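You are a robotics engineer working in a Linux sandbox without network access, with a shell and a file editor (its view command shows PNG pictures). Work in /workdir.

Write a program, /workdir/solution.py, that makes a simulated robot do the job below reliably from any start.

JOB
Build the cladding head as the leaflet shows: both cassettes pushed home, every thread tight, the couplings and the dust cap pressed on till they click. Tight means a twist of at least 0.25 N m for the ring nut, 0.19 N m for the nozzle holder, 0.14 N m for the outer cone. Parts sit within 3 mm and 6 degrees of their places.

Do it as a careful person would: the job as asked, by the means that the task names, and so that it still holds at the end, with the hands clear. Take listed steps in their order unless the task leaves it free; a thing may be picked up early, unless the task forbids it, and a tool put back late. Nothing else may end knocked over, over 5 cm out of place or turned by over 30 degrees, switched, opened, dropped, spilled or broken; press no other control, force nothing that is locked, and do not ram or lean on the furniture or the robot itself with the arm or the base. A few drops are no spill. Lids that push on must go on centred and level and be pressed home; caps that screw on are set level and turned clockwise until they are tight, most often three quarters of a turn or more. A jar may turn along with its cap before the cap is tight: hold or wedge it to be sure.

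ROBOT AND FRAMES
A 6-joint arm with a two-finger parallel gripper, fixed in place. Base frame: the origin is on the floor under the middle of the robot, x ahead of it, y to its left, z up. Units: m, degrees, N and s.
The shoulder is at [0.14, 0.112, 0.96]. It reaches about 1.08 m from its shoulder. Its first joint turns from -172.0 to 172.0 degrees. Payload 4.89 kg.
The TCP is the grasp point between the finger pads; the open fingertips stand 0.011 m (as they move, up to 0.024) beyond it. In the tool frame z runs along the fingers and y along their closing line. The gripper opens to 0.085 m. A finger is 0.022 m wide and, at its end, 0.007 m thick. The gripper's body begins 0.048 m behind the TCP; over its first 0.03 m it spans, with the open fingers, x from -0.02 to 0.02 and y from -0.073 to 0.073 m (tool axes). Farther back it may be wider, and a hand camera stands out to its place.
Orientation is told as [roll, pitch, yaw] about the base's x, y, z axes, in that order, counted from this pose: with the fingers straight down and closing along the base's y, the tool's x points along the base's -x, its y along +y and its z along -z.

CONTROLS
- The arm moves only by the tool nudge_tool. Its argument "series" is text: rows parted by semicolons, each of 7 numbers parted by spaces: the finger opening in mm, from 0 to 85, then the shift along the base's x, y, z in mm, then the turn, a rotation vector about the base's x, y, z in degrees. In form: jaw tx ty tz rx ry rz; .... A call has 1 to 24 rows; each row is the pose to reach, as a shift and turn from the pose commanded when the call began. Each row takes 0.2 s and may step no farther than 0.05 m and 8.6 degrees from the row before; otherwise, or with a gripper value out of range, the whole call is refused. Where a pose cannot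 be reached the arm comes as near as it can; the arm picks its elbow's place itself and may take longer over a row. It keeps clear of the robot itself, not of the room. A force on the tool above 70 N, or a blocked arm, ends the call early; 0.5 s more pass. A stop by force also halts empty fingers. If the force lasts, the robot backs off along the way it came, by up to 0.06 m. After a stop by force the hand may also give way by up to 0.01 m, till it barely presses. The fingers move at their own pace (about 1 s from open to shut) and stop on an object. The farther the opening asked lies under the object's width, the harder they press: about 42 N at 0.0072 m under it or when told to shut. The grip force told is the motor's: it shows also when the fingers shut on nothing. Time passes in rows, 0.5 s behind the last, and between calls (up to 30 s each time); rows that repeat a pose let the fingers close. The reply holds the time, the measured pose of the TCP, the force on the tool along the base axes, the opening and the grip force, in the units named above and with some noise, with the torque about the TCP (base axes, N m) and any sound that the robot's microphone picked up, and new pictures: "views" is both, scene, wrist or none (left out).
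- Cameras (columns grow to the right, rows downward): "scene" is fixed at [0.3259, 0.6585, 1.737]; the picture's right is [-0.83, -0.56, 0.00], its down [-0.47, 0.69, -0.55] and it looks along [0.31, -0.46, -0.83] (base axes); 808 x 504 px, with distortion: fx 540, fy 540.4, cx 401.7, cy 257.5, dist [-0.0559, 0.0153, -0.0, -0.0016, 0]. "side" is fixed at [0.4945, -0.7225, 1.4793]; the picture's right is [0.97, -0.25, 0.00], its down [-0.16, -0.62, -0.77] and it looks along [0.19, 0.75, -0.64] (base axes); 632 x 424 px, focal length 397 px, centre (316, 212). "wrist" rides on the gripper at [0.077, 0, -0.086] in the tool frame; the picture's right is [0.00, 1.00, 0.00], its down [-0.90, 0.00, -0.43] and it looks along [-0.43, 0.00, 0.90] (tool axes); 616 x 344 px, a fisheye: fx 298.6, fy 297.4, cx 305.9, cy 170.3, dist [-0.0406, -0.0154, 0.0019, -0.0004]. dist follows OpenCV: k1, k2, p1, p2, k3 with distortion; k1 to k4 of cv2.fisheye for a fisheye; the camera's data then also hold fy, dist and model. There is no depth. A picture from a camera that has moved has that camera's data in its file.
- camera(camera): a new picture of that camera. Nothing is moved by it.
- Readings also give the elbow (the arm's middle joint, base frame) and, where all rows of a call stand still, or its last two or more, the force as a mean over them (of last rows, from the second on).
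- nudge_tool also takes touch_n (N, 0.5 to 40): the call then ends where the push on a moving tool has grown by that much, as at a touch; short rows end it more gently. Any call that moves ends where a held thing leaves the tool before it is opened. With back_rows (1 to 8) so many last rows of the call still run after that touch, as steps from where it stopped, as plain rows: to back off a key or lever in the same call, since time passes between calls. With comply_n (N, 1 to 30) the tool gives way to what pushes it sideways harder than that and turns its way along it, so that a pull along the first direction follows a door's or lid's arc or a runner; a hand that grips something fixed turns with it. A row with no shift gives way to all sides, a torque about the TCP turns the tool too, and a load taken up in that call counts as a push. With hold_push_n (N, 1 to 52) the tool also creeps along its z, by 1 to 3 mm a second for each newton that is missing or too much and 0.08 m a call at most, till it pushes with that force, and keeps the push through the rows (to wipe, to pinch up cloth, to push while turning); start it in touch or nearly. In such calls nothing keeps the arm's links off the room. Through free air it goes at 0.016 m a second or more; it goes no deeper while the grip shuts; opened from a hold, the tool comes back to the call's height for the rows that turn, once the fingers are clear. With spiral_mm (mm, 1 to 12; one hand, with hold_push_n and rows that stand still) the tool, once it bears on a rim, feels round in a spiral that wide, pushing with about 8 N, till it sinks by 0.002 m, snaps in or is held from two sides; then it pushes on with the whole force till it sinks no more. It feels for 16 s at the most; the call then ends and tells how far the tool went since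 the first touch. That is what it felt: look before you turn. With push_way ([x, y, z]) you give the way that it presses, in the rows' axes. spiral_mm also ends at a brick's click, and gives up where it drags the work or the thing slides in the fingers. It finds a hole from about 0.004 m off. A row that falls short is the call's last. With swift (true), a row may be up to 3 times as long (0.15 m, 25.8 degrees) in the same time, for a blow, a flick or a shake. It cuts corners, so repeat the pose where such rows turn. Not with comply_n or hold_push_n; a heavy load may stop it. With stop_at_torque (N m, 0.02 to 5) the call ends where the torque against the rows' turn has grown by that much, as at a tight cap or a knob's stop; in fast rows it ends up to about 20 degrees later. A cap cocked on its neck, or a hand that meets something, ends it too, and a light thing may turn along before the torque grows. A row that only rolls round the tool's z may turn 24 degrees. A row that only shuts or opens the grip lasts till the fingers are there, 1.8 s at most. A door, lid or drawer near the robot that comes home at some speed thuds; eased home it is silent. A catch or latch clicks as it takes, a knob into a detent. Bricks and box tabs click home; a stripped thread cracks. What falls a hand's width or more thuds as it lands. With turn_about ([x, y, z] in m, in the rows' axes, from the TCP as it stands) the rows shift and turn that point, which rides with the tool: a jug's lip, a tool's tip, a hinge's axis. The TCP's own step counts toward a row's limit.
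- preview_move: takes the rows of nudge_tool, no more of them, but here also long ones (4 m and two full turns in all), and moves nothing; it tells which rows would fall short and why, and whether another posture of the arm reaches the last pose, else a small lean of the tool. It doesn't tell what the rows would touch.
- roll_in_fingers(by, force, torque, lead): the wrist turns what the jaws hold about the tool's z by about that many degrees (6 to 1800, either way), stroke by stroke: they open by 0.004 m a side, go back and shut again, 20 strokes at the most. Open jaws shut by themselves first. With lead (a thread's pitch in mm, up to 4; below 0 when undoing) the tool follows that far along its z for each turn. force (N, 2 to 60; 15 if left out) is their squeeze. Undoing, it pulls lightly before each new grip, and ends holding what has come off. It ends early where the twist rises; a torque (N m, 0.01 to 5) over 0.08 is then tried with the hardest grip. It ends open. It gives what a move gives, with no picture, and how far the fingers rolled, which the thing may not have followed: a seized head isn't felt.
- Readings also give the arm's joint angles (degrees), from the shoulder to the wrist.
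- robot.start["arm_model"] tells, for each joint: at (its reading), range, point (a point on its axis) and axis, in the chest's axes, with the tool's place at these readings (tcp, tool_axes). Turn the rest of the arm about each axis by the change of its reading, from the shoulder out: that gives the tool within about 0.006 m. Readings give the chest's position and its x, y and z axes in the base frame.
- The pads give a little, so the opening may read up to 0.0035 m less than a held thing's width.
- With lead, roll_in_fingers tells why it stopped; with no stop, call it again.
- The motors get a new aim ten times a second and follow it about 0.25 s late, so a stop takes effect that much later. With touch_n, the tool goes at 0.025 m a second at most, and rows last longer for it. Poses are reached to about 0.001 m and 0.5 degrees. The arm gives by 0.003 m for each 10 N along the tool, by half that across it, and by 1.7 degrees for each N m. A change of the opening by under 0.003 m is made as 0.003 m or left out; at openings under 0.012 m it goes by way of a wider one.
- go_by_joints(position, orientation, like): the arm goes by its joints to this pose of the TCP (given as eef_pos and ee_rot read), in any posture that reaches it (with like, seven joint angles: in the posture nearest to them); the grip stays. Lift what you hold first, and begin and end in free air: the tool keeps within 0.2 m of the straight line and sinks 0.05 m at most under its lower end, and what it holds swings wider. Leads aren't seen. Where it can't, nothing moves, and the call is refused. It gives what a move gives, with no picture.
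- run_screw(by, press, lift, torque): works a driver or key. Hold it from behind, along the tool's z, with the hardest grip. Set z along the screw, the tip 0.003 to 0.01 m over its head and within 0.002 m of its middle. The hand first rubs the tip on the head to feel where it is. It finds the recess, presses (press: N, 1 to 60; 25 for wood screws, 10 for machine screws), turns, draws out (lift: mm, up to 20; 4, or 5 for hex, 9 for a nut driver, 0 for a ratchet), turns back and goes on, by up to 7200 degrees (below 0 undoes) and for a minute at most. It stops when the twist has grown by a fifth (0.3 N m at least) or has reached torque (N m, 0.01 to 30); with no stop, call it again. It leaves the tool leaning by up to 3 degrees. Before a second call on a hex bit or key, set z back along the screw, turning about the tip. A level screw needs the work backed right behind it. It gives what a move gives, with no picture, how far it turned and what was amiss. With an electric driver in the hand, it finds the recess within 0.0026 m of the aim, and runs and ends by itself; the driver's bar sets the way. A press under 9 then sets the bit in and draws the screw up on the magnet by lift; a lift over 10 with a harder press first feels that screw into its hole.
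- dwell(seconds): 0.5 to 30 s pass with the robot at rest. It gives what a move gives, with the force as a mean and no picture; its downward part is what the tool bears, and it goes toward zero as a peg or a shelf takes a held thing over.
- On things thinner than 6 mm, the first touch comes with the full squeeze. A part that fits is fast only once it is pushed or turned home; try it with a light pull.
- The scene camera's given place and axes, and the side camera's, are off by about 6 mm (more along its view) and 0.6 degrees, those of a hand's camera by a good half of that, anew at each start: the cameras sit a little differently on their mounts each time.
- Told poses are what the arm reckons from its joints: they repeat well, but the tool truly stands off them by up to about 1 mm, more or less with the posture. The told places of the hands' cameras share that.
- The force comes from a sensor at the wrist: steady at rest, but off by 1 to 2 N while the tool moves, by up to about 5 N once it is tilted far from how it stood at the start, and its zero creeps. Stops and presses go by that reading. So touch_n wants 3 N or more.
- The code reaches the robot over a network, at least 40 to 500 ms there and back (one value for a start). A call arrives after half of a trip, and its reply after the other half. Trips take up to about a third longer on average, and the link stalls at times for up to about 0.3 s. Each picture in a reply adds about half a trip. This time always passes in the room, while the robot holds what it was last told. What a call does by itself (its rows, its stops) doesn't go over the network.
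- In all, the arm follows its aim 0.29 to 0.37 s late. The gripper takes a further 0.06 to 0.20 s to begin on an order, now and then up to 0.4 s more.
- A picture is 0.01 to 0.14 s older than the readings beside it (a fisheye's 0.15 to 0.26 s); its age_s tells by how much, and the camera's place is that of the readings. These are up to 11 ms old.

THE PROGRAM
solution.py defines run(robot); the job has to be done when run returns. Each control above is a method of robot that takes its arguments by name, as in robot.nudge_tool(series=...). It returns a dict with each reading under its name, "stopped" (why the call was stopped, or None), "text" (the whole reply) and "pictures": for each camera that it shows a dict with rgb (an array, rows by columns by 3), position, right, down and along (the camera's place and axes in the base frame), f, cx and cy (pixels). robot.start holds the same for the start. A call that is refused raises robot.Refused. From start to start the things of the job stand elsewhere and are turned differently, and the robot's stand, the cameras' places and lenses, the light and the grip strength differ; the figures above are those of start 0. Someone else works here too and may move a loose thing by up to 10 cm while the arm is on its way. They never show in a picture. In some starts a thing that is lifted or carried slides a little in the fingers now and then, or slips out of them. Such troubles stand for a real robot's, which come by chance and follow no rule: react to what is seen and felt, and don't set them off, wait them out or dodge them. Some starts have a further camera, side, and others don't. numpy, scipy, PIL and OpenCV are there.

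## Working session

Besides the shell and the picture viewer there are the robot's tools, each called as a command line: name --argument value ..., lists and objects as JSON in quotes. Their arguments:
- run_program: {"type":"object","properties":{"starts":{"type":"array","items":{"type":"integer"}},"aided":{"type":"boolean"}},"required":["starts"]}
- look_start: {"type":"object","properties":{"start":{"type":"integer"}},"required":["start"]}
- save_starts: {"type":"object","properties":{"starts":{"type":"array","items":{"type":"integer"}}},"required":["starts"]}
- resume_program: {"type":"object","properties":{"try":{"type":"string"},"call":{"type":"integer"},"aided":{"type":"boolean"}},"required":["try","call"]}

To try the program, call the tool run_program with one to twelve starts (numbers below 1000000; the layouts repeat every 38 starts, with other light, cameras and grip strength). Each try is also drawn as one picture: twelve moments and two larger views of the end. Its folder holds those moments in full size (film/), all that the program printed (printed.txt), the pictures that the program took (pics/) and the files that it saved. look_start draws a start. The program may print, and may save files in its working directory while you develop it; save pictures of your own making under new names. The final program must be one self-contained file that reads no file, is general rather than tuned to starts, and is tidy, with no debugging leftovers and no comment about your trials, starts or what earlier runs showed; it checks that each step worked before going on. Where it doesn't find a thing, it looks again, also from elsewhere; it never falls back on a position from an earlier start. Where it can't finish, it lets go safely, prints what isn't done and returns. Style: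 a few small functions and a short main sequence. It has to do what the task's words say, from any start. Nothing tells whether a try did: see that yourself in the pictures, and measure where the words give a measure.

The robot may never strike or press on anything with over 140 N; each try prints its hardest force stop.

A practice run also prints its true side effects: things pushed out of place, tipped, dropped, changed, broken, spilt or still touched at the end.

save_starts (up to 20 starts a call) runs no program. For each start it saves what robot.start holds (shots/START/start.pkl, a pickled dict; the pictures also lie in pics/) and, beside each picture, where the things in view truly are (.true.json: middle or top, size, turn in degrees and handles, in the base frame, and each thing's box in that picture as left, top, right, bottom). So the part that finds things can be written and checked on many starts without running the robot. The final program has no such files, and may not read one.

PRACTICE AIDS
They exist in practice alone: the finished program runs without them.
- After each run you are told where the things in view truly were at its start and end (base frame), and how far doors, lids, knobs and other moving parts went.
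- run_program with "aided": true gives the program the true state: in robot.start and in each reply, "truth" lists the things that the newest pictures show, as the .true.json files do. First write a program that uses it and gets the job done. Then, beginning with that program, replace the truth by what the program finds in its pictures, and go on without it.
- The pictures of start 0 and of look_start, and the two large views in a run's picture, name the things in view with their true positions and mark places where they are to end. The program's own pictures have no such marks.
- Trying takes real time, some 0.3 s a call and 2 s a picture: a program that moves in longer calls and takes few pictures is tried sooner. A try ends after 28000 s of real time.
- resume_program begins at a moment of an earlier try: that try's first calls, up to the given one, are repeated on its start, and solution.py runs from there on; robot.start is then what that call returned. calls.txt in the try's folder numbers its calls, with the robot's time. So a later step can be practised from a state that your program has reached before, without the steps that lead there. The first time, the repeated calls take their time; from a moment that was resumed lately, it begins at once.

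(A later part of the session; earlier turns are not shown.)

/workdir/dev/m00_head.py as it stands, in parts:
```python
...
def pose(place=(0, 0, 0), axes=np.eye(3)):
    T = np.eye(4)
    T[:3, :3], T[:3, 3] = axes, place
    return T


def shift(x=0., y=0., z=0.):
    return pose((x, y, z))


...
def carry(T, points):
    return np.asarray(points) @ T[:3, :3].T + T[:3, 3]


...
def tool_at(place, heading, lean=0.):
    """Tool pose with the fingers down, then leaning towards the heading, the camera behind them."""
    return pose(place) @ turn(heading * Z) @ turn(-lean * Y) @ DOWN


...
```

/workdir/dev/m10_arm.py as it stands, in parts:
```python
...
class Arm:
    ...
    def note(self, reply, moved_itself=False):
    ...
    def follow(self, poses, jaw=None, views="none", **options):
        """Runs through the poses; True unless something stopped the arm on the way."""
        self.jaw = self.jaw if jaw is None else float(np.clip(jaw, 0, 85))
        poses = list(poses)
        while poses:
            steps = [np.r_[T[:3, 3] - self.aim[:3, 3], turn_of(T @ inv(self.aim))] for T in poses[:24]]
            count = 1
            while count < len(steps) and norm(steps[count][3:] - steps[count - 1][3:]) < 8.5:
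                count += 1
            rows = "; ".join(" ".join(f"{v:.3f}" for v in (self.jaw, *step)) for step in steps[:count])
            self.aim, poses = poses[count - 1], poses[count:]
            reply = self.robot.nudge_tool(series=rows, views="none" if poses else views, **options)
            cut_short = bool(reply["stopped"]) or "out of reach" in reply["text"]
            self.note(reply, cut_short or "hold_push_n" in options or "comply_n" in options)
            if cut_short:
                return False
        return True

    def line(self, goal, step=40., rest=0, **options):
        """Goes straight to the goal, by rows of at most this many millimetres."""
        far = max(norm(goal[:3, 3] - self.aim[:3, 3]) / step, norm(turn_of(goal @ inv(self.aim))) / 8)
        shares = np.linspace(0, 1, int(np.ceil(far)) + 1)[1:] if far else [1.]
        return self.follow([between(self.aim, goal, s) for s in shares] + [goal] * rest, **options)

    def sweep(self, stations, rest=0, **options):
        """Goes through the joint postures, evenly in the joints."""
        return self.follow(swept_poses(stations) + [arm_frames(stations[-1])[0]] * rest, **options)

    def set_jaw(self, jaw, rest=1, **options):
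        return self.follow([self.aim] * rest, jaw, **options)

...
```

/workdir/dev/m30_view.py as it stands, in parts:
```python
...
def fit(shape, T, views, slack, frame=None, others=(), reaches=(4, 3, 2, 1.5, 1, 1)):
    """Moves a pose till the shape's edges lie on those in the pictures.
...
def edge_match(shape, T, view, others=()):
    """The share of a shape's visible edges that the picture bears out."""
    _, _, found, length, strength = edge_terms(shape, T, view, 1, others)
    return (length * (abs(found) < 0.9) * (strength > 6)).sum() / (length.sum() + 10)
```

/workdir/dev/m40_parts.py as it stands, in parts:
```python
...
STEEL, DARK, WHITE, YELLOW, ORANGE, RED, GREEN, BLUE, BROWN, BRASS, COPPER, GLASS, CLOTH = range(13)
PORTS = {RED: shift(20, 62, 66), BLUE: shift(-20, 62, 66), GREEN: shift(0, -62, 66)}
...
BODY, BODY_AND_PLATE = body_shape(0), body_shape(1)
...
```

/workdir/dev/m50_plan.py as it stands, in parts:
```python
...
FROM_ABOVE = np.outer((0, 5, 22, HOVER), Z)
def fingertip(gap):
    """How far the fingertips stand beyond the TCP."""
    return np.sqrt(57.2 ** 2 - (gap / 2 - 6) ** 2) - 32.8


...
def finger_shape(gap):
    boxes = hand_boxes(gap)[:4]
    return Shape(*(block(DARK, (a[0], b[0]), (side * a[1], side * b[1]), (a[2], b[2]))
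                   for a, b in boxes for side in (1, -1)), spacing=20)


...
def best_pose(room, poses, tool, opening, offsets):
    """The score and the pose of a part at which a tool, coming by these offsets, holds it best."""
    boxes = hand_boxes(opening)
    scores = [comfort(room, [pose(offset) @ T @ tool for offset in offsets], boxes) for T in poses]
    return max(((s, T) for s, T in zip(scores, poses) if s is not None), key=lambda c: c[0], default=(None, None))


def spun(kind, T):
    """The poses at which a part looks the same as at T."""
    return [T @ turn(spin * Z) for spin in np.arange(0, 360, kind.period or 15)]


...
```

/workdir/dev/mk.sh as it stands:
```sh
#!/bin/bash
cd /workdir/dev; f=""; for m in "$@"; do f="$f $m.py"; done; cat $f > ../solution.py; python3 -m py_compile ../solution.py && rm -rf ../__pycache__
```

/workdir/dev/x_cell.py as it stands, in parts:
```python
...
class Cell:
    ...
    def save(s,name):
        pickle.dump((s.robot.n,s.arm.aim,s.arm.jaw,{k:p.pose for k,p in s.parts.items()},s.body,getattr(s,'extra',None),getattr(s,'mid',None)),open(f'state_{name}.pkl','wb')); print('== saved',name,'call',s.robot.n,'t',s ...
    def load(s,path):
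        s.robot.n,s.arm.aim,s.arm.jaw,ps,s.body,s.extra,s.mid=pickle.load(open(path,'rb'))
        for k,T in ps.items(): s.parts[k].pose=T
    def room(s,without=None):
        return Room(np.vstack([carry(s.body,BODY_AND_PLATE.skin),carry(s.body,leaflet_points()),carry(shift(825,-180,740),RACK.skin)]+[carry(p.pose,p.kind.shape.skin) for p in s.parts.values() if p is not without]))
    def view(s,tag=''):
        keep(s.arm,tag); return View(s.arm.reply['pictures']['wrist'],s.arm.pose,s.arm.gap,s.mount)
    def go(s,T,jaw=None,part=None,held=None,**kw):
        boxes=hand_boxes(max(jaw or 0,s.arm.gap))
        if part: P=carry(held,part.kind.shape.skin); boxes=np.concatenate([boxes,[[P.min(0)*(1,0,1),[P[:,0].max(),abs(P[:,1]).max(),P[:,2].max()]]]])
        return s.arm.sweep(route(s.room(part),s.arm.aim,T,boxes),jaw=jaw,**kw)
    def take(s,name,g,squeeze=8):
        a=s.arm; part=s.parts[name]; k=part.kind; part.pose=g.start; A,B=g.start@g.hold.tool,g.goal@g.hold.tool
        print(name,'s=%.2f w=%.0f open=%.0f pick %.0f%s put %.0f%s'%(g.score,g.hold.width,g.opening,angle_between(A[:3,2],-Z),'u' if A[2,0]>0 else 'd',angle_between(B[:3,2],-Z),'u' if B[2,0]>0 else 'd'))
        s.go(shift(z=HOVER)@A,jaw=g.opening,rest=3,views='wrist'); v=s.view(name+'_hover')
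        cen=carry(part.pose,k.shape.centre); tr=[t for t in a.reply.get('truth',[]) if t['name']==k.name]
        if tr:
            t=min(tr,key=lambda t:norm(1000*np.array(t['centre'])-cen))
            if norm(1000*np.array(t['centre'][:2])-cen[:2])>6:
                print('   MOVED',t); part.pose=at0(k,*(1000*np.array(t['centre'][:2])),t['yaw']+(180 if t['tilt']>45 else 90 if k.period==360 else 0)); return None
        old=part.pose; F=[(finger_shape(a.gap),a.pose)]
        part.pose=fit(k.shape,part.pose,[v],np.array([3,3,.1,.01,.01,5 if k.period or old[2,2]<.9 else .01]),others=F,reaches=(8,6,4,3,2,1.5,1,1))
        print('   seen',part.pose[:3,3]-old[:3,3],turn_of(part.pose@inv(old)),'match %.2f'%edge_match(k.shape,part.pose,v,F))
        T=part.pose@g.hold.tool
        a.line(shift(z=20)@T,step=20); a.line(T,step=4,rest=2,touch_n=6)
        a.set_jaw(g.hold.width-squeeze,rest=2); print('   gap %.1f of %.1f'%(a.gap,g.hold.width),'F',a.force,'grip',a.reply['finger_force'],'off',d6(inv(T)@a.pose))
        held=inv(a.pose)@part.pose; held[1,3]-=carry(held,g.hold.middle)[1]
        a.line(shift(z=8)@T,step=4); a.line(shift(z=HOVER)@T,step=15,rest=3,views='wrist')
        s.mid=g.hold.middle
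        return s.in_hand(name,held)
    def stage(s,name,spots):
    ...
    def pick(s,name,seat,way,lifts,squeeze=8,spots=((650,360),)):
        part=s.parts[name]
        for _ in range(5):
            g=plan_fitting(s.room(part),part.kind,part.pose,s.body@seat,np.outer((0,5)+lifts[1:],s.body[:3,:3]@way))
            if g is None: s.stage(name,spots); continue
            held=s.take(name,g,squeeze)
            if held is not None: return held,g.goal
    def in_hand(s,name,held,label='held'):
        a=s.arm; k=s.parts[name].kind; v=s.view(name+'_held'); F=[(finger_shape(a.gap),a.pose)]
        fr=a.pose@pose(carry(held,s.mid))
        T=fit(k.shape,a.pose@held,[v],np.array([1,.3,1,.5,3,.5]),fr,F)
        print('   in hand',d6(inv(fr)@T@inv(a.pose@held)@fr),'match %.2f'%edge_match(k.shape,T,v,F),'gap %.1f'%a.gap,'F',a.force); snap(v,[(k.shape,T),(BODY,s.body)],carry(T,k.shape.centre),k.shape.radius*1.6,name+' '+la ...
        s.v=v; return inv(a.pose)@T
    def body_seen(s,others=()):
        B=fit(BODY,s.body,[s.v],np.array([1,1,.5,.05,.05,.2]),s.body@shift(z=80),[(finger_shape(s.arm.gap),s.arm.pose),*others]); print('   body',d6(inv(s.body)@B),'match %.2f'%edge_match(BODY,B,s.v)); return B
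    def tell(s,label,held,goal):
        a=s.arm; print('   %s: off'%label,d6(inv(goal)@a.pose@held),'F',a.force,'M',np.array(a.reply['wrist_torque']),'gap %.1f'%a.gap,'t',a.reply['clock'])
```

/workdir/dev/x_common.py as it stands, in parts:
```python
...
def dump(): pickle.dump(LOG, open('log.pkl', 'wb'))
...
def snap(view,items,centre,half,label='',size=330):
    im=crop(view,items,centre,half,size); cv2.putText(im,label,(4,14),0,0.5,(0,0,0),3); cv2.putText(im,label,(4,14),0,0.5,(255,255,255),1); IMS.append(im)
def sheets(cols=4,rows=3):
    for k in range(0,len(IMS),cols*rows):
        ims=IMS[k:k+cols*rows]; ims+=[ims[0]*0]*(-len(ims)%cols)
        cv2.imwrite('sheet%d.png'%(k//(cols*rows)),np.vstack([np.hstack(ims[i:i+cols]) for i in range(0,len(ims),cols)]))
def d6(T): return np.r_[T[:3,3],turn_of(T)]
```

View /workdir/runs/009_start0/sheet0.png

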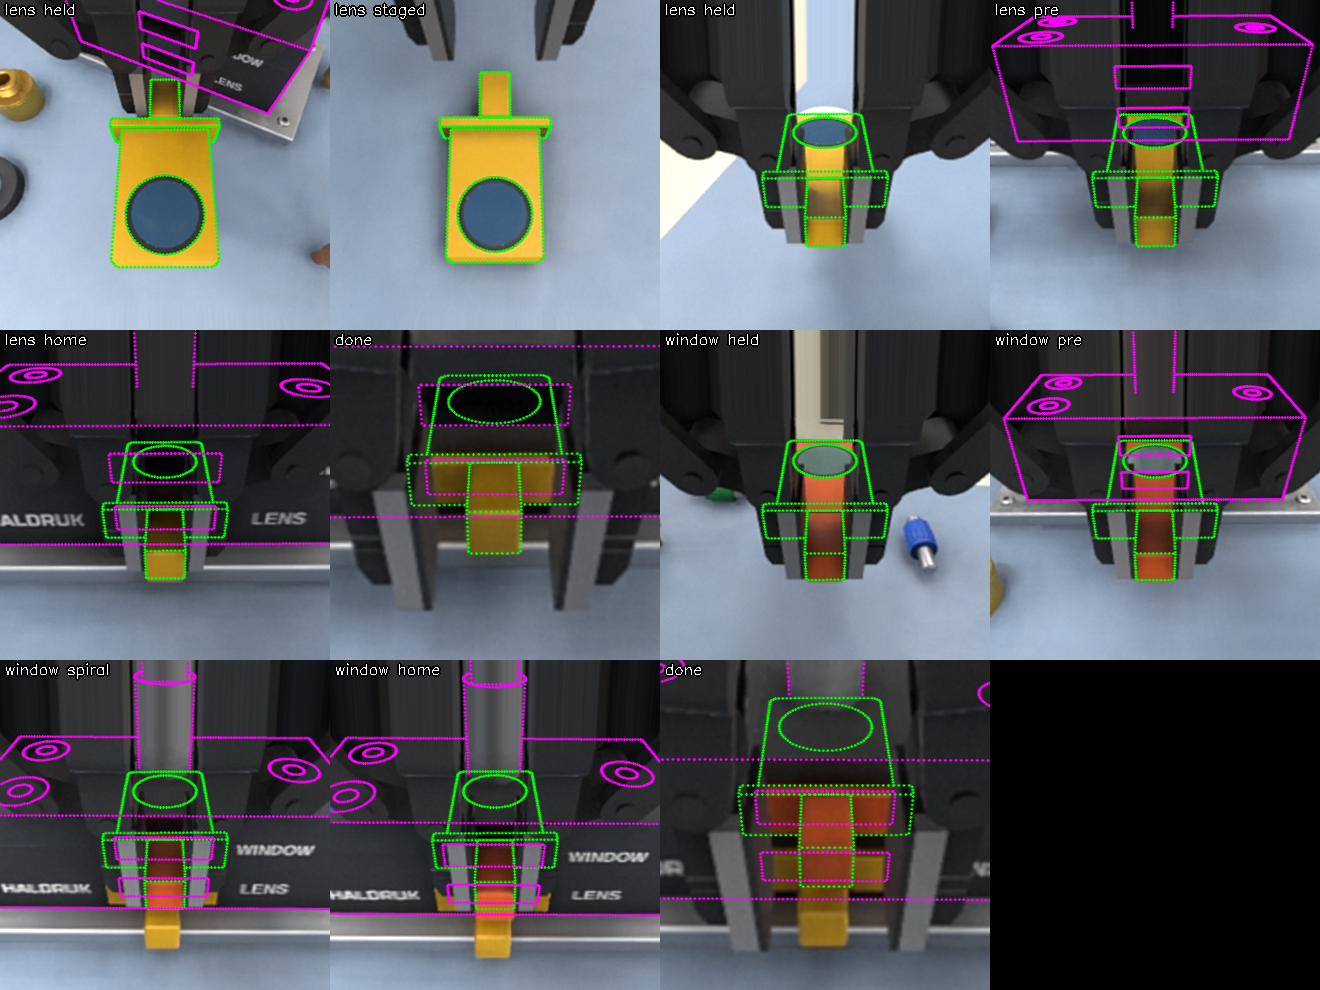

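```bash
cd /workdir; cat > dev/x3.py <<'E'
def final(c,name,goal,half=None):
    a=c.arm; p=c.parts[name]; v=c.view('done'); O=[(BODY,c.body),(finger_shape(a.gap),a.pose)]
    T=fit(p.kind.shape,goal,[v],np.array([.5,.5,3,1,1,1]),others=O); print('   final',d6(inv(goal)@T),'match %.2f'%edge_match(p.kind.shape,T,v,O)); snap(v,[(p.kind.shape,T)],carry(T,p.kind.shape.centre),half or p.kind.shape.radius*1.8,name+' done')
def run(robot):
    c=Cell(robot); a=c.arm; c.load('/workdir/runs/009_start0/state_window.pkl')
    try:
        for name,col,off in (('red',RED,(0,0)),('blue',BLUE,(1.5,1)),('green',GREEN,(0,0))):
            held,goal=c.pick(name,PORTS[col]@shift(z=-10),Z,(0,25)); goal=shift(z=-4)@goal
            p=c.parts[name]
            c.go(shift(z=30)@goal@inv(held),part=p,held=held,rest=3,views='wrist')
            held=c.in_hand(name,held,'pre'); c.tell('pre',held,goal); c.extra=(held,goal); c.save(name+'_pre')
            G=shift(*off)@goal
            a.line(shift(z=18)@G@inv(held),step=6,rest=2)
            a.line(shift(z=3.5)@G@inv(held),step=2,touch_n=4,rest=2); c.tell('in1',held,goal)
            if a.reply['stopped'] and (a.pose@held)[2,3]-goal[2,3]>11:
                a.follow([a.aim]*4,hold_push_n=8,spiral_mm=4,push_way=[0,0,-1]); c.tell('spiral',held,goal)
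            a.set_jaw(24,rest=2); a.line(shift(z=45)@a.aim,step=15,rest=3,views='wrist'); final(c,name,shift(z=3)@goal)
            p.pose=goal; room=c.room(p)
            tool=tool_at((0,0,41+fingertip(0)),0,0); s,G=best_pose(room,spun(p.kind,goal),tool,0,FROM_ABOVE); T=G@tool
            c.go(shift(z=25)@T,jaw=0,rest=2); c.extra=(T,goal); c.save(name+'_press')
            a.line(shift(z=-2)@T,step=2,touch_n=4); c.tell('touch',inv(tool),G)
            for F in (8,16,24,32):
                a.follow([a.aim]*5,hold_push_n=F); c.tell('press',inv(tool),G)
            a.line(shift(z=40)@T,step=15); a.set_jaw(60,rest=3,views='wrist'); final(c,name,goal); c.save(name)
        for name,z,off in (('insul',66,(0,0)),('jacket',76,(1.5,-1)),('spacer',98,(0,0))):
            held,goal=c.pick(name,shift(z=z),Z,(0,35,70,178-z)); p=c.parts[name]; G=shift(*off)@goal
            c.go(shift(z=180-z)@goal@inv(held),part=p,held=held,rest=3,views='wrist')
            held=c.in_hand(name,held,'pre'); c.body_seen([(p.kind.shape,a.pose@held)]); c.tell('pre',held,goal); c.extra=(held,goal); c.save(name+'_pre')
            for k in range(4):
                a.line(shift(z=-2+goal[2,3]-(a.aim@held)[2,3])@(a.aim if k else shift(z=180-z)@G@inv(held)) if k else shift(z=-2)@G@inv(held),step=5,touch_n=4); c.tell('down',held,goal)
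                if (a.pose@held)[2,3]-goal[2,3]<2: break
                a.follow([a.aim]*4,hold_push_n=8,spiral_mm=4,push_way=[0,0,-1]); c.tell('spiral',held,goal)
            a.set_jaw(2*p.kind.shape.faces[...,0].max()+8,rest=2); a.line(shift(z=178-z)@a.aim,step=15,rest=3,views='wrist'); final(c,name,goal); p.pose=goal; c.save(name)
    finally:
        dump(); sheets()
E
dev/mk.sh m00_head m10_arm m20_mesh m30_view m40_parts m50_plan x_common x_cell x3
```

```text
(no output)
```

resume_program --try "009_start0" --call 41 --aided true

```text
start 0: the program ran to its end; ended at 422 s after 96 calls; force stops 0; side effects: none; picture: runs/010_start0/film.png
truly, at the start (base frame, m): lens cassette middle [0.7, 0.108, 0.747], turned 117.0 degrees; window cassette middle [0.652, -0.073, 0.747], turned 95.0 degrees; insulator ring middle [0.611, 0.493, 0.745], turned 137.0 degrees; cooling jacket middle [0.884, 0.306, 0.751], turned 43.0 degrees; spacer ring middle [0.65, 0.216, 0.745], turned -90.0 degrees; jet carrier middle [0.822, 0.566, 0.755], turned 86.0 degrees; gas diffuser middle [0.795, 0.409, 0.745], turned -98.0 degrees; inner cone middle [0.844, 0.032, 0.758], turned 54.0 degrees; powder jet middle [0.927, 0.046, 0.764], turned -91.0 degrees; powder jet middle [0.937, -0.225, 0.764], turned -65.0 degrees; powder jet middle [0.707, 0.008, 0.764], turned 55.0 degrees; powder jet middle [0.638, -0.178, 0.764], turned -5.0 degrees; blue coupling middle [0.63, -0.019, 0.748], turned 6.0 degrees; red coupling middle [0.672, -0.369, 0.748], turned -24.0 degrees; green coupling middle [0.588, -0.155, 0.748], turned -94.0 degrees; ring nut middle [0.908, 0.173, 0.747], turned -82.0 degrees
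truly, at the end (base frame, m): lens cassette middle [0.802, 0.151, 0.765], turned -90.0 degrees; window cassette middle [0.802, 0.15, 0.789], turned -90.0 degrees; insulator ring middle [0.825, 0.151, 0.811], turned 62.0 degrees; cooling jacket middle [0.825, 0.15, 0.827], turned -137.0 degrees; spacer ring middle [0.825, 0.15, 0.843], turned -105.0 degrees; jet carrier middle [0.822, 0.566, 0.755], turned 86.0 degrees; gas diffuser middle [0.795, 0.409, 0.745], turned -98.0 degrees; inner cone middle [0.844, 0.032, 0.758], turned 54.0 degrees; powder jet middle [0.927, 0.046, 0.764], turned -91.0 degrees; powder jet middle [0.937, -0.225, 0.764], turned -65.0 degrees; powder jet middle [0.707, 0.008, 0.764], turned 55.0 degrees; powder jet middle [0.638, -0.178, 0.764], turned -5.0 degrees; blue coupling middle [0.805, 0.212, 0.813], turned 91.0 degrees; red coupling middle [0.845, 0.212, 0.817], turned 89.0 degrees; green coupling middle [0.825, 0.089, 0.813], turned -54.0 degrees; ring nut middle [0.908, 0.173, 0.747], turned -82.0 degrees
3 -0.7]
   body [-0.36 -0.13 -0.01  0.01  0.01  0.05] match 0.63
   pre: off [  0.02   0.16 114.31  -0.04  -0.83   0.09] F [-0.9  1.3 -0.7] M [-0.18 -0.07 -0.02] gap 52.0 t 326.7
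== saved insul_pre call 110 t 326.7
      [111 nudge_tool] stopped in row 24: touch
   down: off [ 0.17 -0.18 -0.08 -0.12  0.07  0.03] F [-1.4  0.8  0.4] M [-0.16 -0.15 -0.08] gap 52.0 t 333.2
   final [ 0.42 -0.17  1.25  0.03  0.08  0.01] match 0.96
== saved insul call 113 t 338.1
jacket s=0.51 w=56 open=70 pick 35u put 35u
   seen [ 0.01 -0.11 -0.01] [-0. -0. -0.] match 0.91
   gap 56.0 of 56.0 F [-0.3 -0.3  0.3] grip 40.6 off [0.54 0.34 0.11 0.13 0.   0.25]
   in hand [-0.48 -0.04  0.19 -0.06 -0.28 -0.06] match 0.80 gap 56.0 F [-0.2 -0.8 -1.4]
   in hand [ 0.    0.01 -0.07  0.09  0.49  0.06] match 0.81 gap 56.0 F [-0.6  0.9 -2.1]
   body [-0.45 -0.19 -0.21  0.    0.    0.05] match 0.59
   pre: off [ -0.14   0.5  103.86   0.27  -0.61  -0.12] F [-0.6  0.9 -2.1] M [-0.06 -0.03 -0.02] gap 56.0 t 370.2
== saved jacket_pre call 122 t 370.2
      [123 nudge_tool] stopped in row 13: touch
   down: off [-0.75 -0.04 50.96  0.27 -0.71 -0.12] F [-1.6  0.8 -0.2] M [-0.08 -0.07 -0.05] gap 56.0 t 374.1
      [124 nudge_tool] the tool went since the first touch: [-0.0008, 0.0, 0.0] | stopped in row 4: it sank and bears again, or is held from two sides; the commanded pose is now the measured one
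   spiral: off [-0.22  0.56 -0.57 -0.05 -0.21  0.35] F [-0.3  1.4  0.5] M [-0.12 -0.06 -0.05] gap 56.0 t 385.2
   down: off [-0.27  0.47 -0.57 -0.05 -0.21  0.25] F [-0.7  1.2  2.6] M [-0.14 -0.04 -0.04] gap 56.0 t 386.5
   final [-0.17  0.45 -0.05 -0.27 -0.    0.01] match 0.80
== saved jacket call 127 t 391.2
spacer s=0.86 w=46 open=60 pick 0d put 0d
   seen [ 0.39  0.39 -0.02] [-0.  0. -0.] match 0.84
   gap 46.0 of 46.0 F [-0.4 -0.5  2.4] grip 37.5 off [ 0.74  0.31 -1.01 -0.1  -0.1   0.1 ]
   in hand [-0.66  0.01  0.92 -0.04 -1.15 -0.  ] match 0.62 gap 46.0 F [-0.1  0.2 -1.3]
   in hand [-0.23  0.    0.26  0.01  0.3   0.  ] match 0.69 gap 46.0 F [-1.  -0.2 -0.8]
   body [-0.19  0.14  0.    0.    0.    0.03] match 0.66
   pre: off [ 0.2  -0.07 82.48  0.13  0.15 -0.1 ] F [-1.  -0.2 -0.8] M [ 0.01 -0.14  0.  ] gap 46.0 t 411.5
== saved spacer_pre call 134 t 411.5
      [135 nudge_tool] stopped in row 17: touch
   down: off [ 0.1  -0.27 -1.22  0.13  0.15 -0.1 ] F [0.4 0.1 0.7] M [-0.03 -0.06 -0.01] gap 46.0 t 416.6
   final [-0.02  0.06 -1.17 -0.14  0.1   0.01] match 0.66
== saved spacer call 137 t 421.4
```

```bash
cd /workdir; head -88 runs/010_start0/printed.txt | cut -c1-200
```

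```text
red s=0.10 w=16 open=30 pick 45d put 45u
   seen [ 1.21 -0.75  0.01] [-0.   -0.   -0.44] match 0.77
   gap 16.0 of 15.8 F [-1.1 -0.1  0.5] grip 25.1 off [-2.23 -0.07  0.39  0.1  -0.8  -0.1 ]
   in hand [-0.2  -0.06 -0.14 -0.05 -0.48 -0.05] match 0.89 gap 16.0 F [-0.7  0.1  0.3]
   in hand [ 0.2  -0.03 -0.14 -0.05 -0.06 -0.05] match 0.73 gap 16.0 F [ 0.3 -0.6 -0.3]
   pre: off [-0.23  1.44 31.5  -0.28  0.95  0.02] F [ 0.3 -0.6 -0.3] M [ 0.11  0.05 -0.02] gap 16.0 t 149.8
== saved red_pre call 49 t 149.8
      [51 nudge_tool] stopped in row 6: touch
   in1: off [-0.33  1.07 12.3  -0.36  0.95 -0.05] F [-0.3 -1.2  1.2] M [0.29 0.02 0.01] gap 16.0 t 154.4
      [52 nudge_tool] the tool went since the first touch: [-0.0007, 0.0009, -0.0076] | stopped in row 4: it sank and bears again, or is held from two sides; the commanded pose is now the measured one
   spiral: off [ 0.02  0.28  4.86 -0.06 -0.95  0.03] F [ 0.8 -1.5  0.9] M [0.18 0.01 0.01] gap 16.0 t 158.0
   final [-0.07  0.2  -0.75 -0.34 -0.18  0.  ] match 0.61
== saved red_press call 55 t 166.9
      [56 nudge_tool] stopped in row 13: touch
   touch: off [0.32 0.76 5.62 0.1  0.1  0.1 ] F [-0.2 -0.1  0. ] M [-0.02 -0.02  0.  ] gap 0.0 t 170.4
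   press: off [ 1.01  0.15  5.22  0.1  -0.2   0.1 ] F [0.  0.1 8.4] M [0.05 0.02 0.  ] gap 0.0 t 172.5
   press: off [ 1.51  0.05  4.42  0.1  -0.3   0.1 ] F [-1.6  0.1 15.3] M [0.07 0.07 0.02] gap 0.0 t 174.6
   press: off [ 1.92  0.27  3.82  0.   -0.4   0.1 ] F [-2.5 -1.2 23.1] M [ 0.03  0.1  -0.02] gap 0.0 t 176.6
   press: off [ 2.52  0.14  3.52  0.   -0.5   0.1 ] F [-4.  -1.3 31.9] M [ 0.03  0.18 -0.02] gap 0.0 t 178.7
   final [-0.02  0.17  3.26  0.03  0.01 -0.  ] match 0.63
== saved red call 62 t 182.8
blue s=0.10 w=16 open=30 pick 45d put 45u
   seen [0.57 0.48 0.01] [ 0.   -0.    0.31] match 0.80
      [65 nudge_tool] stopped in row 3: touch
   gap 16.0 of 15.8 F [-1.3  0.3  2.1] grip 27.4 off [ 2.6  -0.02 -0.35 -0.16  0.4  -0.06]
   in hand [-0.18  0.01 -0.07  0.02 -0.26  0.02] match 0.79 gap 16.0 F [-2.   0.7  0.3]
   in hand [ 0.11  0.02 -0.13 -0.04 -0.08 -0.05] match 0.71 gap 16.0 F [ 0.3 -0.7 -0.1]
   pre: off [-0.43  0.27 29.82  0.19  0.24 -0.06] F [ 0.3 -0.7 -0.1] M [ 0.16  0.05 -0.01] gap 16.0 t 206.7
== saved blue_pre call 70 t 206.7
      [72 nudge_tool] stopped in row 6: touch
   in1: off [-1.13  1.97 13.32  0.19  0.24 -0.06] F [ 0.2 -0.9  0.6] M [0.18 0.02 0.  ] gap 16.0 t 211.1
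      [73 nudge_tool] the tool went since the first touch: [-0.0019, -0.0008, -0.0093] | stopped in row 4: it sank and bears again, or is held from two sides; the commanded pose is now the measured on
   spiral: off [ 0.65  0.02  4.5  -0.16 -1.66 -0.12] F [ 0.2 -1.   1.2] M [ 0.1  -0.05  0.07] gap 16.0 t 217.0
   final [ 0.04  0.07  0.98 -0.06  0.09 -0.  ] match 0.70
== saved blue_press call 76 t 226.8
      [77 nudge_tool] stopped in row 13: touch
   touch: off [ 0.23  0.22  5.22 -0.2   0.1   0.  ] F [-0.6 -0.1 -0.2] M [ 0.   -0.08  0.  ] gap 0.0 t 230.3
   press: off [ 0.55 -0.03  4.92 -0.1  -0.    0.  ] F [-1.  -0.3  7.3] M [ 0.05 -0.02  0.  ] gap 0.0 t 232.3
   press: off [ 0.99  0.34  3.82 -0.1  -0.2  -0.  ] F [-1.3 -1.1 14.9] M [ 0.03 -0.04  0.01] gap 0.0 t 234.4
      [80 nudge_tool] heard: snap
   press: off [ 0.35  0.49 -0.08  0.   -0.2   0.  ] F [-3.8  0.5 24.1] M [ 0.02  0.07 -0.02] gap 0.0 t 236.4
   press: off [ 0.47  0.49 -0.18  0.   -0.3   0.  ] F [-5.6  0.4 31.7] M [ 0.    0.13 -0.01] gap 0.0 t 238.5
   final [ 0.01 -0.1   0.5  -0.19  0.02 -0.  ] match 0.72
== saved blue call 83 t 242.8
green s=0.07 w=16 open=30 pick 45d put 45u
   seen [ 0.59 -0.82  0.01] [-0.    0.    0.26] match 0.83
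      [86 nudge_tool] stopped in row 4: touch
   gap 16.0 of 15.8 F [ 0.2 -1.3  2.3] grip 30.1 off [ 0.78 -0.35  1.19  0.43  0.2   0.33]
   in hand [0.46 0.01 0.47 0.01 3.55 0.  ] match 0.55 gap 16.0 F [-0.1 -0.7 -0.5]
   in hand [-0.74  0.11 -0.76  0.02 -1.74  0.02] match 0.64 gap 16.0 F [-1.3  1.3 -0.1]
   pre: off [-2.39 -0.4  29.44 -0.06  1.88  0.04] F [-1.3  1.3 -0.1] M [-0.19 -0.12 -0.06] gap 16.0 t 263.8
== saved green_pre call 90 t 263.8
      [92 nudge_tool] stopped in row 6: touch
   in1: off [ 0.13 -0.15 11.36 -0.36 -0.02  0.17] F [-1.9  2.2  1.8] M [-0.03 -0.01 -0.01] gap 16.0 t 268.4
      [93 nudge_tool] the tool went since the first touch: [-0.0001, 0.0007, -0.0059] | stopped in row 4: it sank and bears again, or is held from two sides; the commanded pose is now the measured one
   spiral: off [ 1.59 -0.26  3.    0.63 -0.84 -1.77] F [-1.   0.7  0.2] M [-0.17  0.02  0.  ] gap 16.0 t 279.9
   final [ 0.08 -0.12  1.28  0.26  0.22 -0.  ] match 0.79
== saved green_press call 96 t 287.8
      [97 nudge_tool] stopped in row 13: touch
   touch: off [0.11 0.39 5.12 0.1  0.1  0.1 ] F [-0.4 -0.1  0.3] M [ 0.   -0.05  0.01] gap 0.0 t 291.5
   press: off [ 0.4   1.14  5.02  0.2  -0.1   0.1 ] F [-1.1 -0.9  7.8] M [ 0.01 -0.05 -0.02] gap 0.0 t 293.5
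   press: off [ 1.34  1.23  3.92  0.4  -0.3   0.1 ] F [-1.3 -0.8 15.6] M [ 0.01 -0.03  0.  ] gap 0.0 t 295.6
   press: off [ 1.8   1.44  3.52  0.4  -0.4   0.  ] F [-3.  -1.4 23.5] M [ 0.04 -0.04 -0.01] gap 0.0 t 297.6
      [101 nudge_tool] heard: snap
   press: off [ 1.29  0.73 -0.08  0.4  -0.2   0.1 ] F [-6.4 -2.1 32.1] M [0.06 0.21 0.01] gap 0.0 t 299.7
   final [ 0.11 -0.23  0.19  0.3  -0.    0.  ] match 0.68
== saved green call 103 t 304.0
insul s=0.07 w=52 open=66 pick 35u put 35u
   seen [-0.12  0.4  -0.01] [-0.  0. -0.] match 0.87
      [106 nudge_tool] stopped in row 4: touch
   gap 52.0 of 52.0 F [0.3 2.4 6.5] grip 41.6 off [-1.51  1.38  1.59  0.1   0.3  -0.  ]
   in hand [-0.19 -0.02  0.74 -0.   -1.24  0.01] match 0.76 gap 52.0 F [ 0.1 -0.6 -1.2]
   in hand [ 0.28 -0.03 -0.41 -0.03  0.67 -0.02] match 0.73 gap 52.0 F [-0.9  1.3 -0.7]
   body [-0.36 -0.13 -0.01  0.01  0.01  0.05] match 0.63
   pre: off [  0.02   0.16 114.31  -0.04  -0.83   0.09] F [-0.9  1.3 -0.7] M [-0.18 -0.07 -0.02] gap 52.0 t 326.7
== saved insul_pre call 110 t 326.7
      [111 nudge_tool] stopped in row 24: touch
   down: off [ 0.17 -0.18 -0.08 -0.12  0.07  0.03] F [-1.4  0.8  0.4] M [-0.16 -0.15 -0.08] gap 52.0 t 333.2
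   final [ 0.42 -0.17  1.25  0.03  0.08  0.01] match 0.96
== saved insul call 113 t 338.1
jacket s=0.51 w=56 open=70 pick 35u put 35u
   seen [ 0.01 -0.11 -0.01] [-0. -0. -0.] match 0.91
   gap 56.0 of 56.0 F [-0.3 -0.3  0.3] grip 40.6 off [0.54 0.34 0.11 0.13 0.   0.25]
   in hand [-0.48 -0.04  0.19 -0.06 -0.28 -0.06] match 0.80 gap 56.0 F [-0.2 -0.8 -1.4]
   in hand [ 0.    0.01 -0.07  0.09  0.49  0.06] match 0.81 gap 56.0 F [-0.6  0.9 -2.1]
   body [-0.45 -0.19 -0.21  0.    0.    0.05] match 0.59
   pre: off [ -0.14   0.5  103.86   0.27  -0.61  -0.12] F [-0.6  0.9 -2.1] M [-0.06 -0.03 -0.02] gap 56.0 t 370.2
== saved jacket_pre call 122 t 370.2
```

View /workdir/runs/010_start0/sheet0.png

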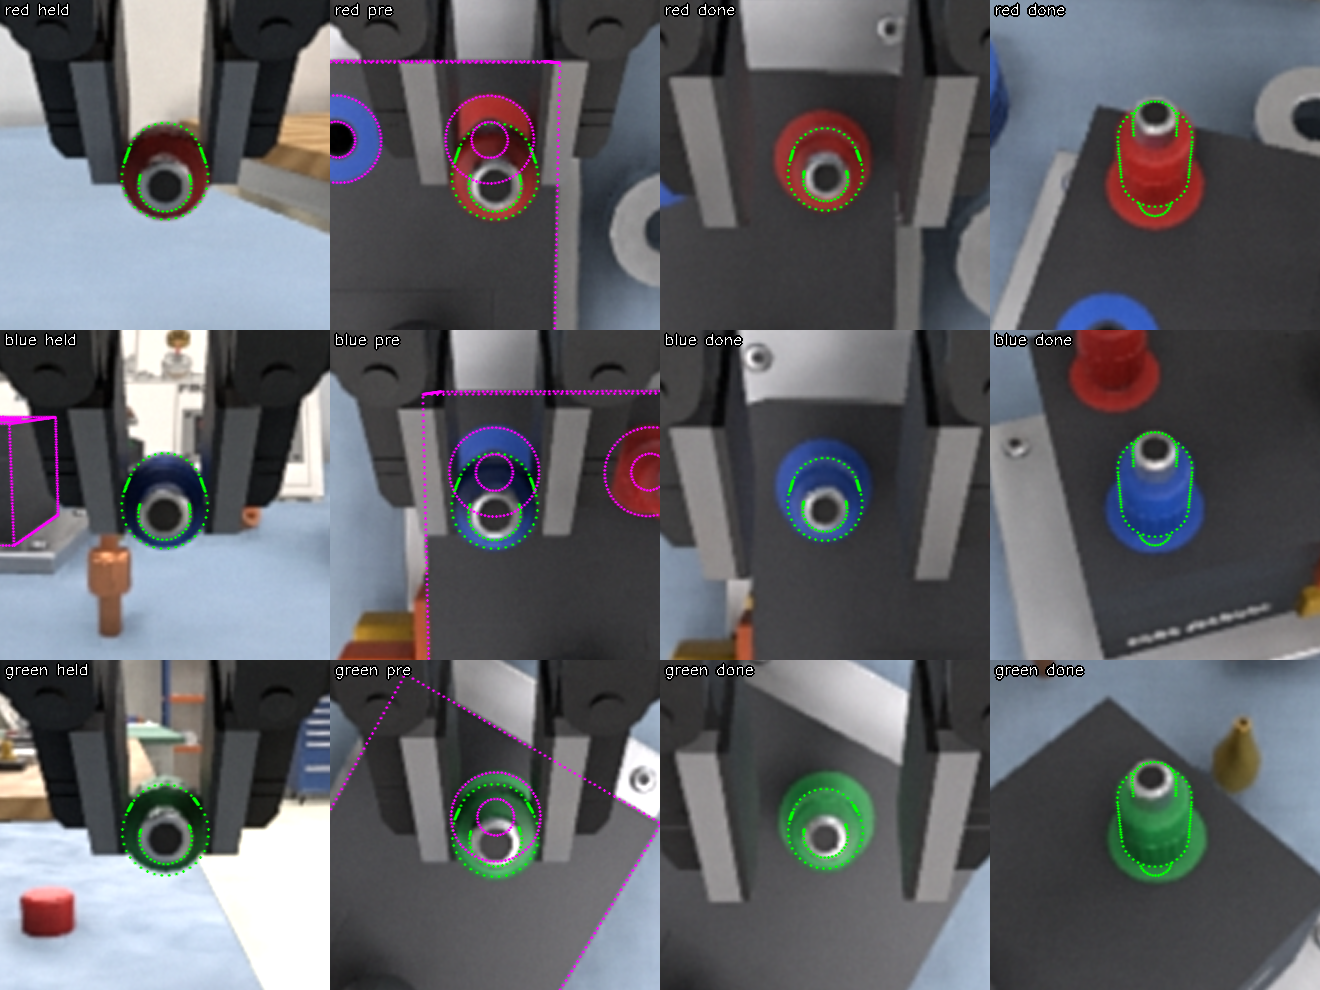

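```bash
cd /workdir; python3 - <<'E'
s=open('dev/m10_arm.py').read()
s=s.replace('''            self.note(reply, cut_short or "hold_push_n" in options or "comply_n" in options)
''','''            at_rest = count > 2 and np.allclose(steps[count - 3], steps[count - 1])
            self.note(reply, cut_short or at_rest or "hold_push_n" in options or "comply_n" in options)
''')
s=s.replace('''    def sweep(''','''    def settle(self, goal, within=0.4, **options):
        """Goes to the goal, and corrects what it falls short by."""
        for _ in range(3):
            if not self.line(goal, rest=2, **options):
                return False
            if norm(self.pose[:3, 3] - goal[:3, 3]) < within:
                break
        return True

    def sweep(''')
open('dev/m10_arm.py','w').write(s)
s=open('dev/x_cell.py').read()
s=s.replace("a.line(shift(z=20)@T,step=20); a.line(T,step=4,rest=2,touch_n=6)","a.line(shift(z=20)@T,step=15,rest=2); e=d6(inv(shift(z=20)@T)@a.pose); a.line(T,step=4,rest=2,touch_n=6); print('   err',e[:3],d6(inv(T)@a.pose)[:3])")
s+='''
def final(c,name,goal,half=None):
    a=c.arm; p=c.parts[name]; v=c.view('done'); O=[(BODY,c.body),(finger_shape(a.gap),a.pose)]
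    T=fit(p.kind.shape,goal,[v],np.array([.5,.5,3,1,1,1]),others=O); print('   final',d6(inv(goal)@T),'match %.2f'%edge_match(p.kind.shape,T,v,O)); snap(v,[(p.kind.shape,T)],carry(T,p.kind.shape.centre),half or p.kind.shape.radius*1.8,name+' done'); return T
'''
open('dev/x_cell.py','w').write(s)
E
cat > dev/x4.py <<'E'
def run(robot):
    c=Cell(robot); a=c.arm; c.load('/workdir/runs/010_start0/state_spacer.pkl')
    try:
        p=c.parts['red']; goal=p.pose
        tool=tool_at((0,0,41+fingertip(0)),0,0); room=c.room(p); best=[]
        for lean in (0,10,20,30):
            tool=tool_at((0,0,41),0,lean)@shift(z=-fingertip(0)); s,G=best_pose(room,spun(p.kind,goal),tool,0,FROM_ABOVE); print(lean,s)
            if s is not None: break
        T=G@tool; c.go(shift(z=25)@T,jaw=0,rest=2)
        for i in range(4): a.line(shift(z=12)@T,rest=2); print('   settle',d6(inv(shift(z=12)@T)@a.pose))
        a.line(shift(z=-2)@T,step=2,touch_n=4); c.tell('touch',inv(tool),G)
        for i in range(7):
            a.line(shift(z=-2)@a.aim,rest=1); c.tell('press',inv(tool),G)
            if 'snap' in a.reply['text']: break
        a.line(shift(z=40)@T,step=15,rest=2)
        c.stage('nut',[(650,360),(650,60)]); c.save('nutstaged')
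        name='carrier'; z=108; p=c.parts[name]
        held,goal=c.pick(name,shift(z=z),Z,(0,35,70))
        c.go(shift(z=180-z)@goal@inv(held),part=p,held=held,rest=3,views='wrist')
        held=c.in_hand(name,held,'pre'); c.body_seen([(p.kind.shape,a.pose@held)]); 
        a.settle(shift(z=172-z)@goal@inv(held)); c.tell('pre',held,goal); c.extra=(held,goal); c.save(name+'_pre')
        for k in range(3):
            a.line(shift(z=-2+goal[2,3]-(a.aim@held)[2,3])@a.aim,step=5,touch_n=4); c.tell('down',held,goal)
            if (a.pose@held)[2,3]-goal[2,3]<2: break
            a.follow([a.aim]*4,hold_push_n=8,spiral_mm=3,push_way=[0,0,-1]); c.tell('spiral',held,goal)
        a.set_jaw(52,rest=2); a.line(shift(z=178-z)@a.aim,step=15,rest=3,views='wrist'); final(c,name,goal); p.pose=goal; c.save(name)
        name='diff'; z=132.4; p=c.parts[name]
        held,goal=c.pick(name,shift(z=z),Z,(0,46))
        c.go(shift(z=180-z)@goal@inv(held),part=p,held=held,rest=3,views='wrist')
        held=c.in_hand(name,held,'pre'); a.settle(shift(z=172-z)@goal@inv(held)); c.tell('pre',held,goal); c.extra=(held,goal); c.save(name+'_pre')
        for k in range(3):
            a.line(shift(z=-2+goal[2,3]-(a.aim@held)[2,3])@a.aim,step=5,touch_n=4); c.tell('down',held,goal)
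            if (a.pose@held)[2,3]-goal[2,3]<2: break
            a.follow([a.aim]*4,hold_push_n=8,spiral_mm=3,push_way=[0,0,-1]); c.tell('spiral',held,goal)
        a.set_jaw(44,rest=2); a.line(shift(z=178-z)@a.aim,step=15,rest=3,views='wrist'); final(c,name,goal); p.pose=goal; c.save(name)
        name='nut'; z=142.4; p=c.parts[name]
        held,goal=c.pick(name,shift(z=z),Z,(0,36))
        c.go(shift(z=180-z)@goal@inv(held),part=p,held=held,rest=3,views='wrist')
        held=c.in_hand(name,held,'pre'); a.settle(shift(z=172-z)@goal@inv(held)); c.tell('pre',held,goal); c.extra=(held,goal); c.save(name+'_pre')
        a.line(shift(z=-2+goal[2,3]-(a.aim@held)[2,3])@a.aim,step=3,touch_n=4,views='wrist'); c.tell('down',held,goal); c.in_hand(name,held,'down'); c.save('nut_down')
        a.follow([a.aim]*4,hold_push_n=8,spiral_mm=3,push_way=[0,0,-1]); c.tell('spiral',held,goal); c.save('nut_spiral')
    finally:
        dump(); sheets()
E
dev/mk.sh m00_head m10_arm m20_mesh m30_view m40_parts m50_plan x_common x_cell x4
```

```text
(no output)
```

resume_program --try "010_start0" --call 137 --aided true

```text
start 0: the program ran to its end; ended at 564 s after 56 calls; force stops 0; side effects: ch nut is still touched; picture: runs/011_start0/film.png
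truly, at the start (base frame, m): lens cassette middle [0.7, 0.108, 0.747], turned 117.0 degrees; window cassette middle [0.652, -0.073, 0.747], turned 95.0 degrees; insulator ring middle [0.611, 0.493, 0.745], turned 137.0 degrees; cooling jacket middle [0.884, 0.306, 0.751], turned 43.0 degrees; spacer ring middle [0.65, 0.216, 0.745], turned -90.0 degrees; jet carrier middle [0.822, 0.566, 0.755], turned 86.0 degrees; gas diffuser middle [0.795, 0.409, 0.745], turned -98.0 degrees; inner cone middle [0.844, 0.032, 0.758], turned 54.0 degrees; powder jet middle [0.927, 0.046, 0.764], turned -91.0 degrees; powder jet middle [0.937, -0.225, 0.764], turned -65.0 degrees; powder jet middle [0.707, 0.008, 0.764], turned 55.0 degrees; powder jet middle [0.638, -0.178, 0.764], turned -5.0 degrees; blue coupling middle [0.63, -0.019, 0.748], turned 6.0 degrees; red coupling middle [0.672, -0.369, 0.748], turned -24.0 degrees; green coupling middle [0.588, -0.155, 0.748], turned -94.0 degrees; ring nut middle [0.908, 0.173, 0.747], turned -82.0 degrees
truly, at the end (base frame, m): lens cassette middle [0.802, 0.151, 0.765], turned -90.0 degrees; window cassette middle [0.802, 0.15, 0.789], turned -90.0 degrees; insulator ring middle [0.825, 0.151, 0.811], turned 62.0 degrees; cooling jacket middle [0.825, 0.15, 0.827], turned -137.0 degrees; spacer ring middle [0.825, 0.15, 0.843], turned -105.0 degrees; jet carrier middle [0.825, 0.15, 0.863], turned 90.0 degrees; gas diffuser middle [0.825, 0.151, 0.877], turned -113.0 degrees; inner cone middle [0.844, 0.032, 0.758], turned 54.0 degrees; powder jet middle [0.927, 0.046, 0.764], turned -91.0 degrees; powder jet middle [0.937, -0.225, 0.764], turned -65.0 degrees; powder jet middle [0.707, 0.008, 0.764], turned 55.0 degrees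; powder jet middle [0.638, -0.178, 0.764], turned -5.0 degrees; blue coupling middle [0.805, 0.212, 0.813], turned 91.0 degrees; red coupling middle [0.845, 0.212, 0.813], turned 89.0 degrees; green coupling middle [0.825, 0.089, 0.813], turned -54.0 degrees; ring nut middle [0.825, 0.15, 0.898], turned -52.0 degrees
 match 0.79 gap 43.9 F [-0.6  0.1 -2.9]
   in hand [-0.   -0.01 -0.01  0.01  0.03 -0.01] match 0.76 gap 43.9 F [-0.9  0.2 -2.3]
   body [ 0.22 -0.04  0.01 -0.01 -0.    0.09] match 0.51
   pre: off [ 0.04  0.25 64.12  0.15 -0.12 -0.16] F [-1.2  0.3 -2.6] M [-0.05 -0.17 -0.05] gap 43.9 t 494.9
== saved carrier_pre call 169 t 494.9
      [170 nudge_tool] stopped in row 14: touch
   down: off [ 0.44  0.15 -0.48  0.15 -0.12 -0.16] F [-1.2  0.  -2.4] M [-0.01 -0.12 -0.03] gap 43.9 t 499.1
   final [ 0.44  0.02 -0.64  0.21 -0.19 -0.23] match 0.83
== saved carrier call 172 t 503.4
diff s=0.86 w=36 open=50 pick 0d put 0d
   seen [ 0.4   0.12 -0.01] [0. 0. 0.] match 0.94
   err [-0.21  0.02  0.17] [ 0.69 -0.25 -0.03]
   gap 35.6 of 36.0 F [-0.5 -0.6 -0.2] grip 41.0 off [ 0.71 -0.35 -0.13 -0.2  -0.3   0.2 ]
   in hand [-0.86 -0.03  1.01 -0.04 -0.81 -0.  ] match 0.81 gap 35.6 F [ 0.1 -0.9 -1.5]
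   in hand [-0.37 -0.01  0.55 -0.07 -0.61 -0.  ] match 0.84 gap 35.6 F [-0.5 -0.9 -1.2]
   pre: off [ 0.12 -0.02 39.4   0.11 -0.12 -0.1 ] F [-0.6  0.2 -0.8] M [-0.03 -0.06 -0.01] gap 35.6 t 525.8
== saved diff_pre call 180 t 525.8
   down: off [ 1.07  0.48 -1.3   0.11 -0.22 -0.1 ] F [-0.3 -0.6 -1. ] M [ 0.07 -0.02 -0.01] gap 35.6 t 528.7
   final [ 0.02  0.39 -0.99 -0.14  0.16  0.01] match 0.87
== saved diff call 183 t 532.8
nut s=1.25 w=42 open=56 pick 0d put 0d
   seen [ 0.17  0.21 -0.  ] [ 0. -0. -0.] match 0.85
   err [ 0.21  0.03 -0.27] [-0.05 -0.15  0.03]
   gap 41.6 of 42.0 F [-0.9 -1.1 -0.1] grip 41.4 off [ 0.05 -0.13 -0.07 -0.3   0.2  -0.29]
   in hand [-0.56 -0.07  0.46 -0.13 -1.09 -0.  ] match 0.78 gap 41.6 F [-0.3 -0.4 -2.1]
   in hand [-0.06 -0.03  0.19 -0.12  0.15 -0.  ] match 0.79 gap 41.6 F [-0.3 -0.2 -1.7]
   pre: off [ 0.29  0.27 29.63  0.26  0.06  0.  ] F [-0.1  0.  -1.2] M [-0.02  0.03  0.  ] gap 41.6 t 555.5
== saved nut_pre call 191 t 555.5
      [192 nudge_tool] stopped in row 10: touch
   down: off [ 0.49 -0.13  7.83  0.26  0.06  0.  ] F [-0.3 -0.8 -0.5] M [ 0.05 -0.09 -0.01] gap 41.6 t 558.4
   in hand [ 0.13  0.05 -0.29  0.07  1.23 -0.01] match 0.70 gap 41.6 F [-0.3 -0.8 -0.5]
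== saved nut_down call 192 t 558.4
      [193 nudge_tool] the tool went since the first touch: [-0.0003, 0.0, -0.0001] | stopped in row 4: it sank and bears again, or is held from two sides; the commanded pose is now the measured one
   spiral: off [ 0.59 -0.13  7.74  0.26 -0.84 -0.19] F [ 0.4 -0.3  0.4] M [ 0.09 -0.11 -0.06] gap 41.6 t 564.1
== saved nut_spiral call 193 t 564.1
```

```bash
cd /workdir; head -48 runs/011_start0/printed.txt | cut -c1-170
```

```text
0 -0.000876756898113166
   settle [ 0.5   0.28  0.38  0.1  -0.   -0.  ]
   settle [-0.93 -0.21 -0.82  0.1  -0.   -0.  ]
   settle [ 0.44  0.47  0.18  0.1  -0.   -0.  ]
   settle [ 0.24 -0.72  0.18 -0.6  -0.3  -0.  ]
      [143 nudge_tool] stopped in row 7: touch
   touch: off [ 0.22 -0.19  4.72  0.   -0.1   0.  ] F [-0.6 -0.3 -0.1] M [ 0.03 -0.06 -0.01] gap 0.0 t 433.7
   press: off [ 0.31 -0.22  4.72  0.   -0.1   0.  ] F [-1.2 -0.3  3.3] M [ 0.05 -0.05 -0.01] gap 0.0 t 435.2
   press: off [ 0.74 -0.2   4.72  0.   -0.2   0.  ] F [-1.3 -0.3  6.6] M [ 0.05  0.   -0.02] gap 0.0 t 436.6
   press: off [ 0.57 -0.58  4.62 -0.1  -0.2  -0.  ] F [-0.6  0.  10.1] M [ 0.12  0.   -0.01] gap 0.0 t 438.1
   press: off [ 1.21 -0.13  4.32 -0.1  -0.2   0.1 ] F [-0.9  0.3 13.2] M [0.12 0.   0.  ] gap 0.0 t 439.6
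   press: off [ 1.49 -0.28  3.82 -0.1  -0.3  -0.  ] F [-1.4  0.4 16.2] M [0.1  0.03 0.  ] gap 0.0 t 441.0
      [149 nudge_tool] heard: snap
   press: off [ 0.75 -0.02 -0.08 -0.2  -0.2  -0.  ] F [-1.7 -0.9 12.3] M [0.05 0.03 0.01] gap 0.0 t 442.5
staging
nut s=1.25 w=42 open=56 pick 0d put 0d
   seen [ 0.26 -0.55 -0.01] [ 0. -0. -0.] match 0.92
   err [ 0.05 -0.07  0.22] [0.22 0.2  0.22]
   gap 41.6 of 42.0 F [-0.3 -0.1  0.2] grip 40.9 off [ 0.22  0.2   0.12 -0.1   0.1  -0.1 ]
   in hand [-0.51 -0.08  0.66 -0.14 -0.71 -0.01] match 0.75 gap 41.6 F [-0.7 -0.1 -1.7]
   down -0.13408045474898245 -0.8264297888583769
   staged [-0.91 -0.71 -0.  ] match 0.84
== saved nutstaged call 161 t 471.9
carrier s=1.01 w=44 open=58 pick 15d put 15d
   seen [-0.19 -0.7  -0.08] [-0.    0.    0.09] match 0.80
   err [ 0.19  0.39 -0.14] [-0.21 -0.23 -0.65]
   gap 43.9 of 44.2 F [-1.5 -0.1  0.8] grip 41.4 off [ 0.31 -0.39  0.24 -0.31 -0.1  -0.39]
   in hand [-0.12  0.03  0.25 -0.05 -0.02 -0.03] match 0.79 gap 43.9 F [-0.6  0.1 -2.9]
   in hand [-0.   -0.01 -0.01  0.01  0.03 -0.01] match 0.76 gap 43.9 F [-0.9  0.2 -2.3]
   body [ 0.22 -0.04  0.01 -0.01 -0.    0.09] match 0.51
   pre: off [ 0.04  0.25 64.12  0.15 -0.12 -0.16] F [-1.2  0.3 -2.6] M [-0.05 -0.17 -0.05] gap 43.9 t 494.9
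== saved carrier_pre call 169 t 494.9
      [170 nudge_tool] stopped in row 14: touch
   down: off [ 0.44  0.15 -0.48  0.15 -0.12 -0.16] F [-1.2  0.  -2.4] M [-0.01 -0.12 -0.03] gap 43.9 t 499.1
   final [ 0.44  0.02 -0.64  0.21 -0.19 -0.23] match 0.83
== saved carrier call 172 t 503.4
diff s=0.86 w=36 open=50 pick 0d put 0d
   seen [ 0.4   0.12 -0.01] [0. 0. 0.] match 0.94
   err [-0.21  0.02  0.17] [ 0.69 -0.25 -0.03]
   gap 35.6 of 36.0 F [-0.5 -0.6 -0.2] grip 41.0 off [ 0.71 -0.35 -0.13 -0.2  -0.3   0.2 ]
   in hand [-0.86 -0.03  1.01 -0.04 -0.81 -0.  ] match 0.81 gap 35.6 F [ 0.1 -0.9 -1.5]
   in hand [-0.37 -0.01  0.55 -0.07 -0.61 -0.  ] match 0.84 gap 35.6 F [-0.5 -0.9 -1.2]
   pre: off [ 0.12 -0.02 39.4   0.11 -0.12 -0.1 ] F [-0.6  0.2 -0.8] M [-0.03 -0.06 -0.01] gap 35.6 t 525.8
== saved diff_pre call 180 t 525.8
   down: off [ 1.07  0.48 -1.3   0.11 -0.22 -0.1 ] F [-0.3 -0.6 -1. ] M [ 0.07 -0.02 -0.01] gap 35.6 t 528.7
   final [ 0.02  0.39 -0.99 -0.14  0.16  0.01] match 0.87
== saved diff call 183 t 532.8
nut s=1.25 w=42 open=56 pick 0d put 0d
```

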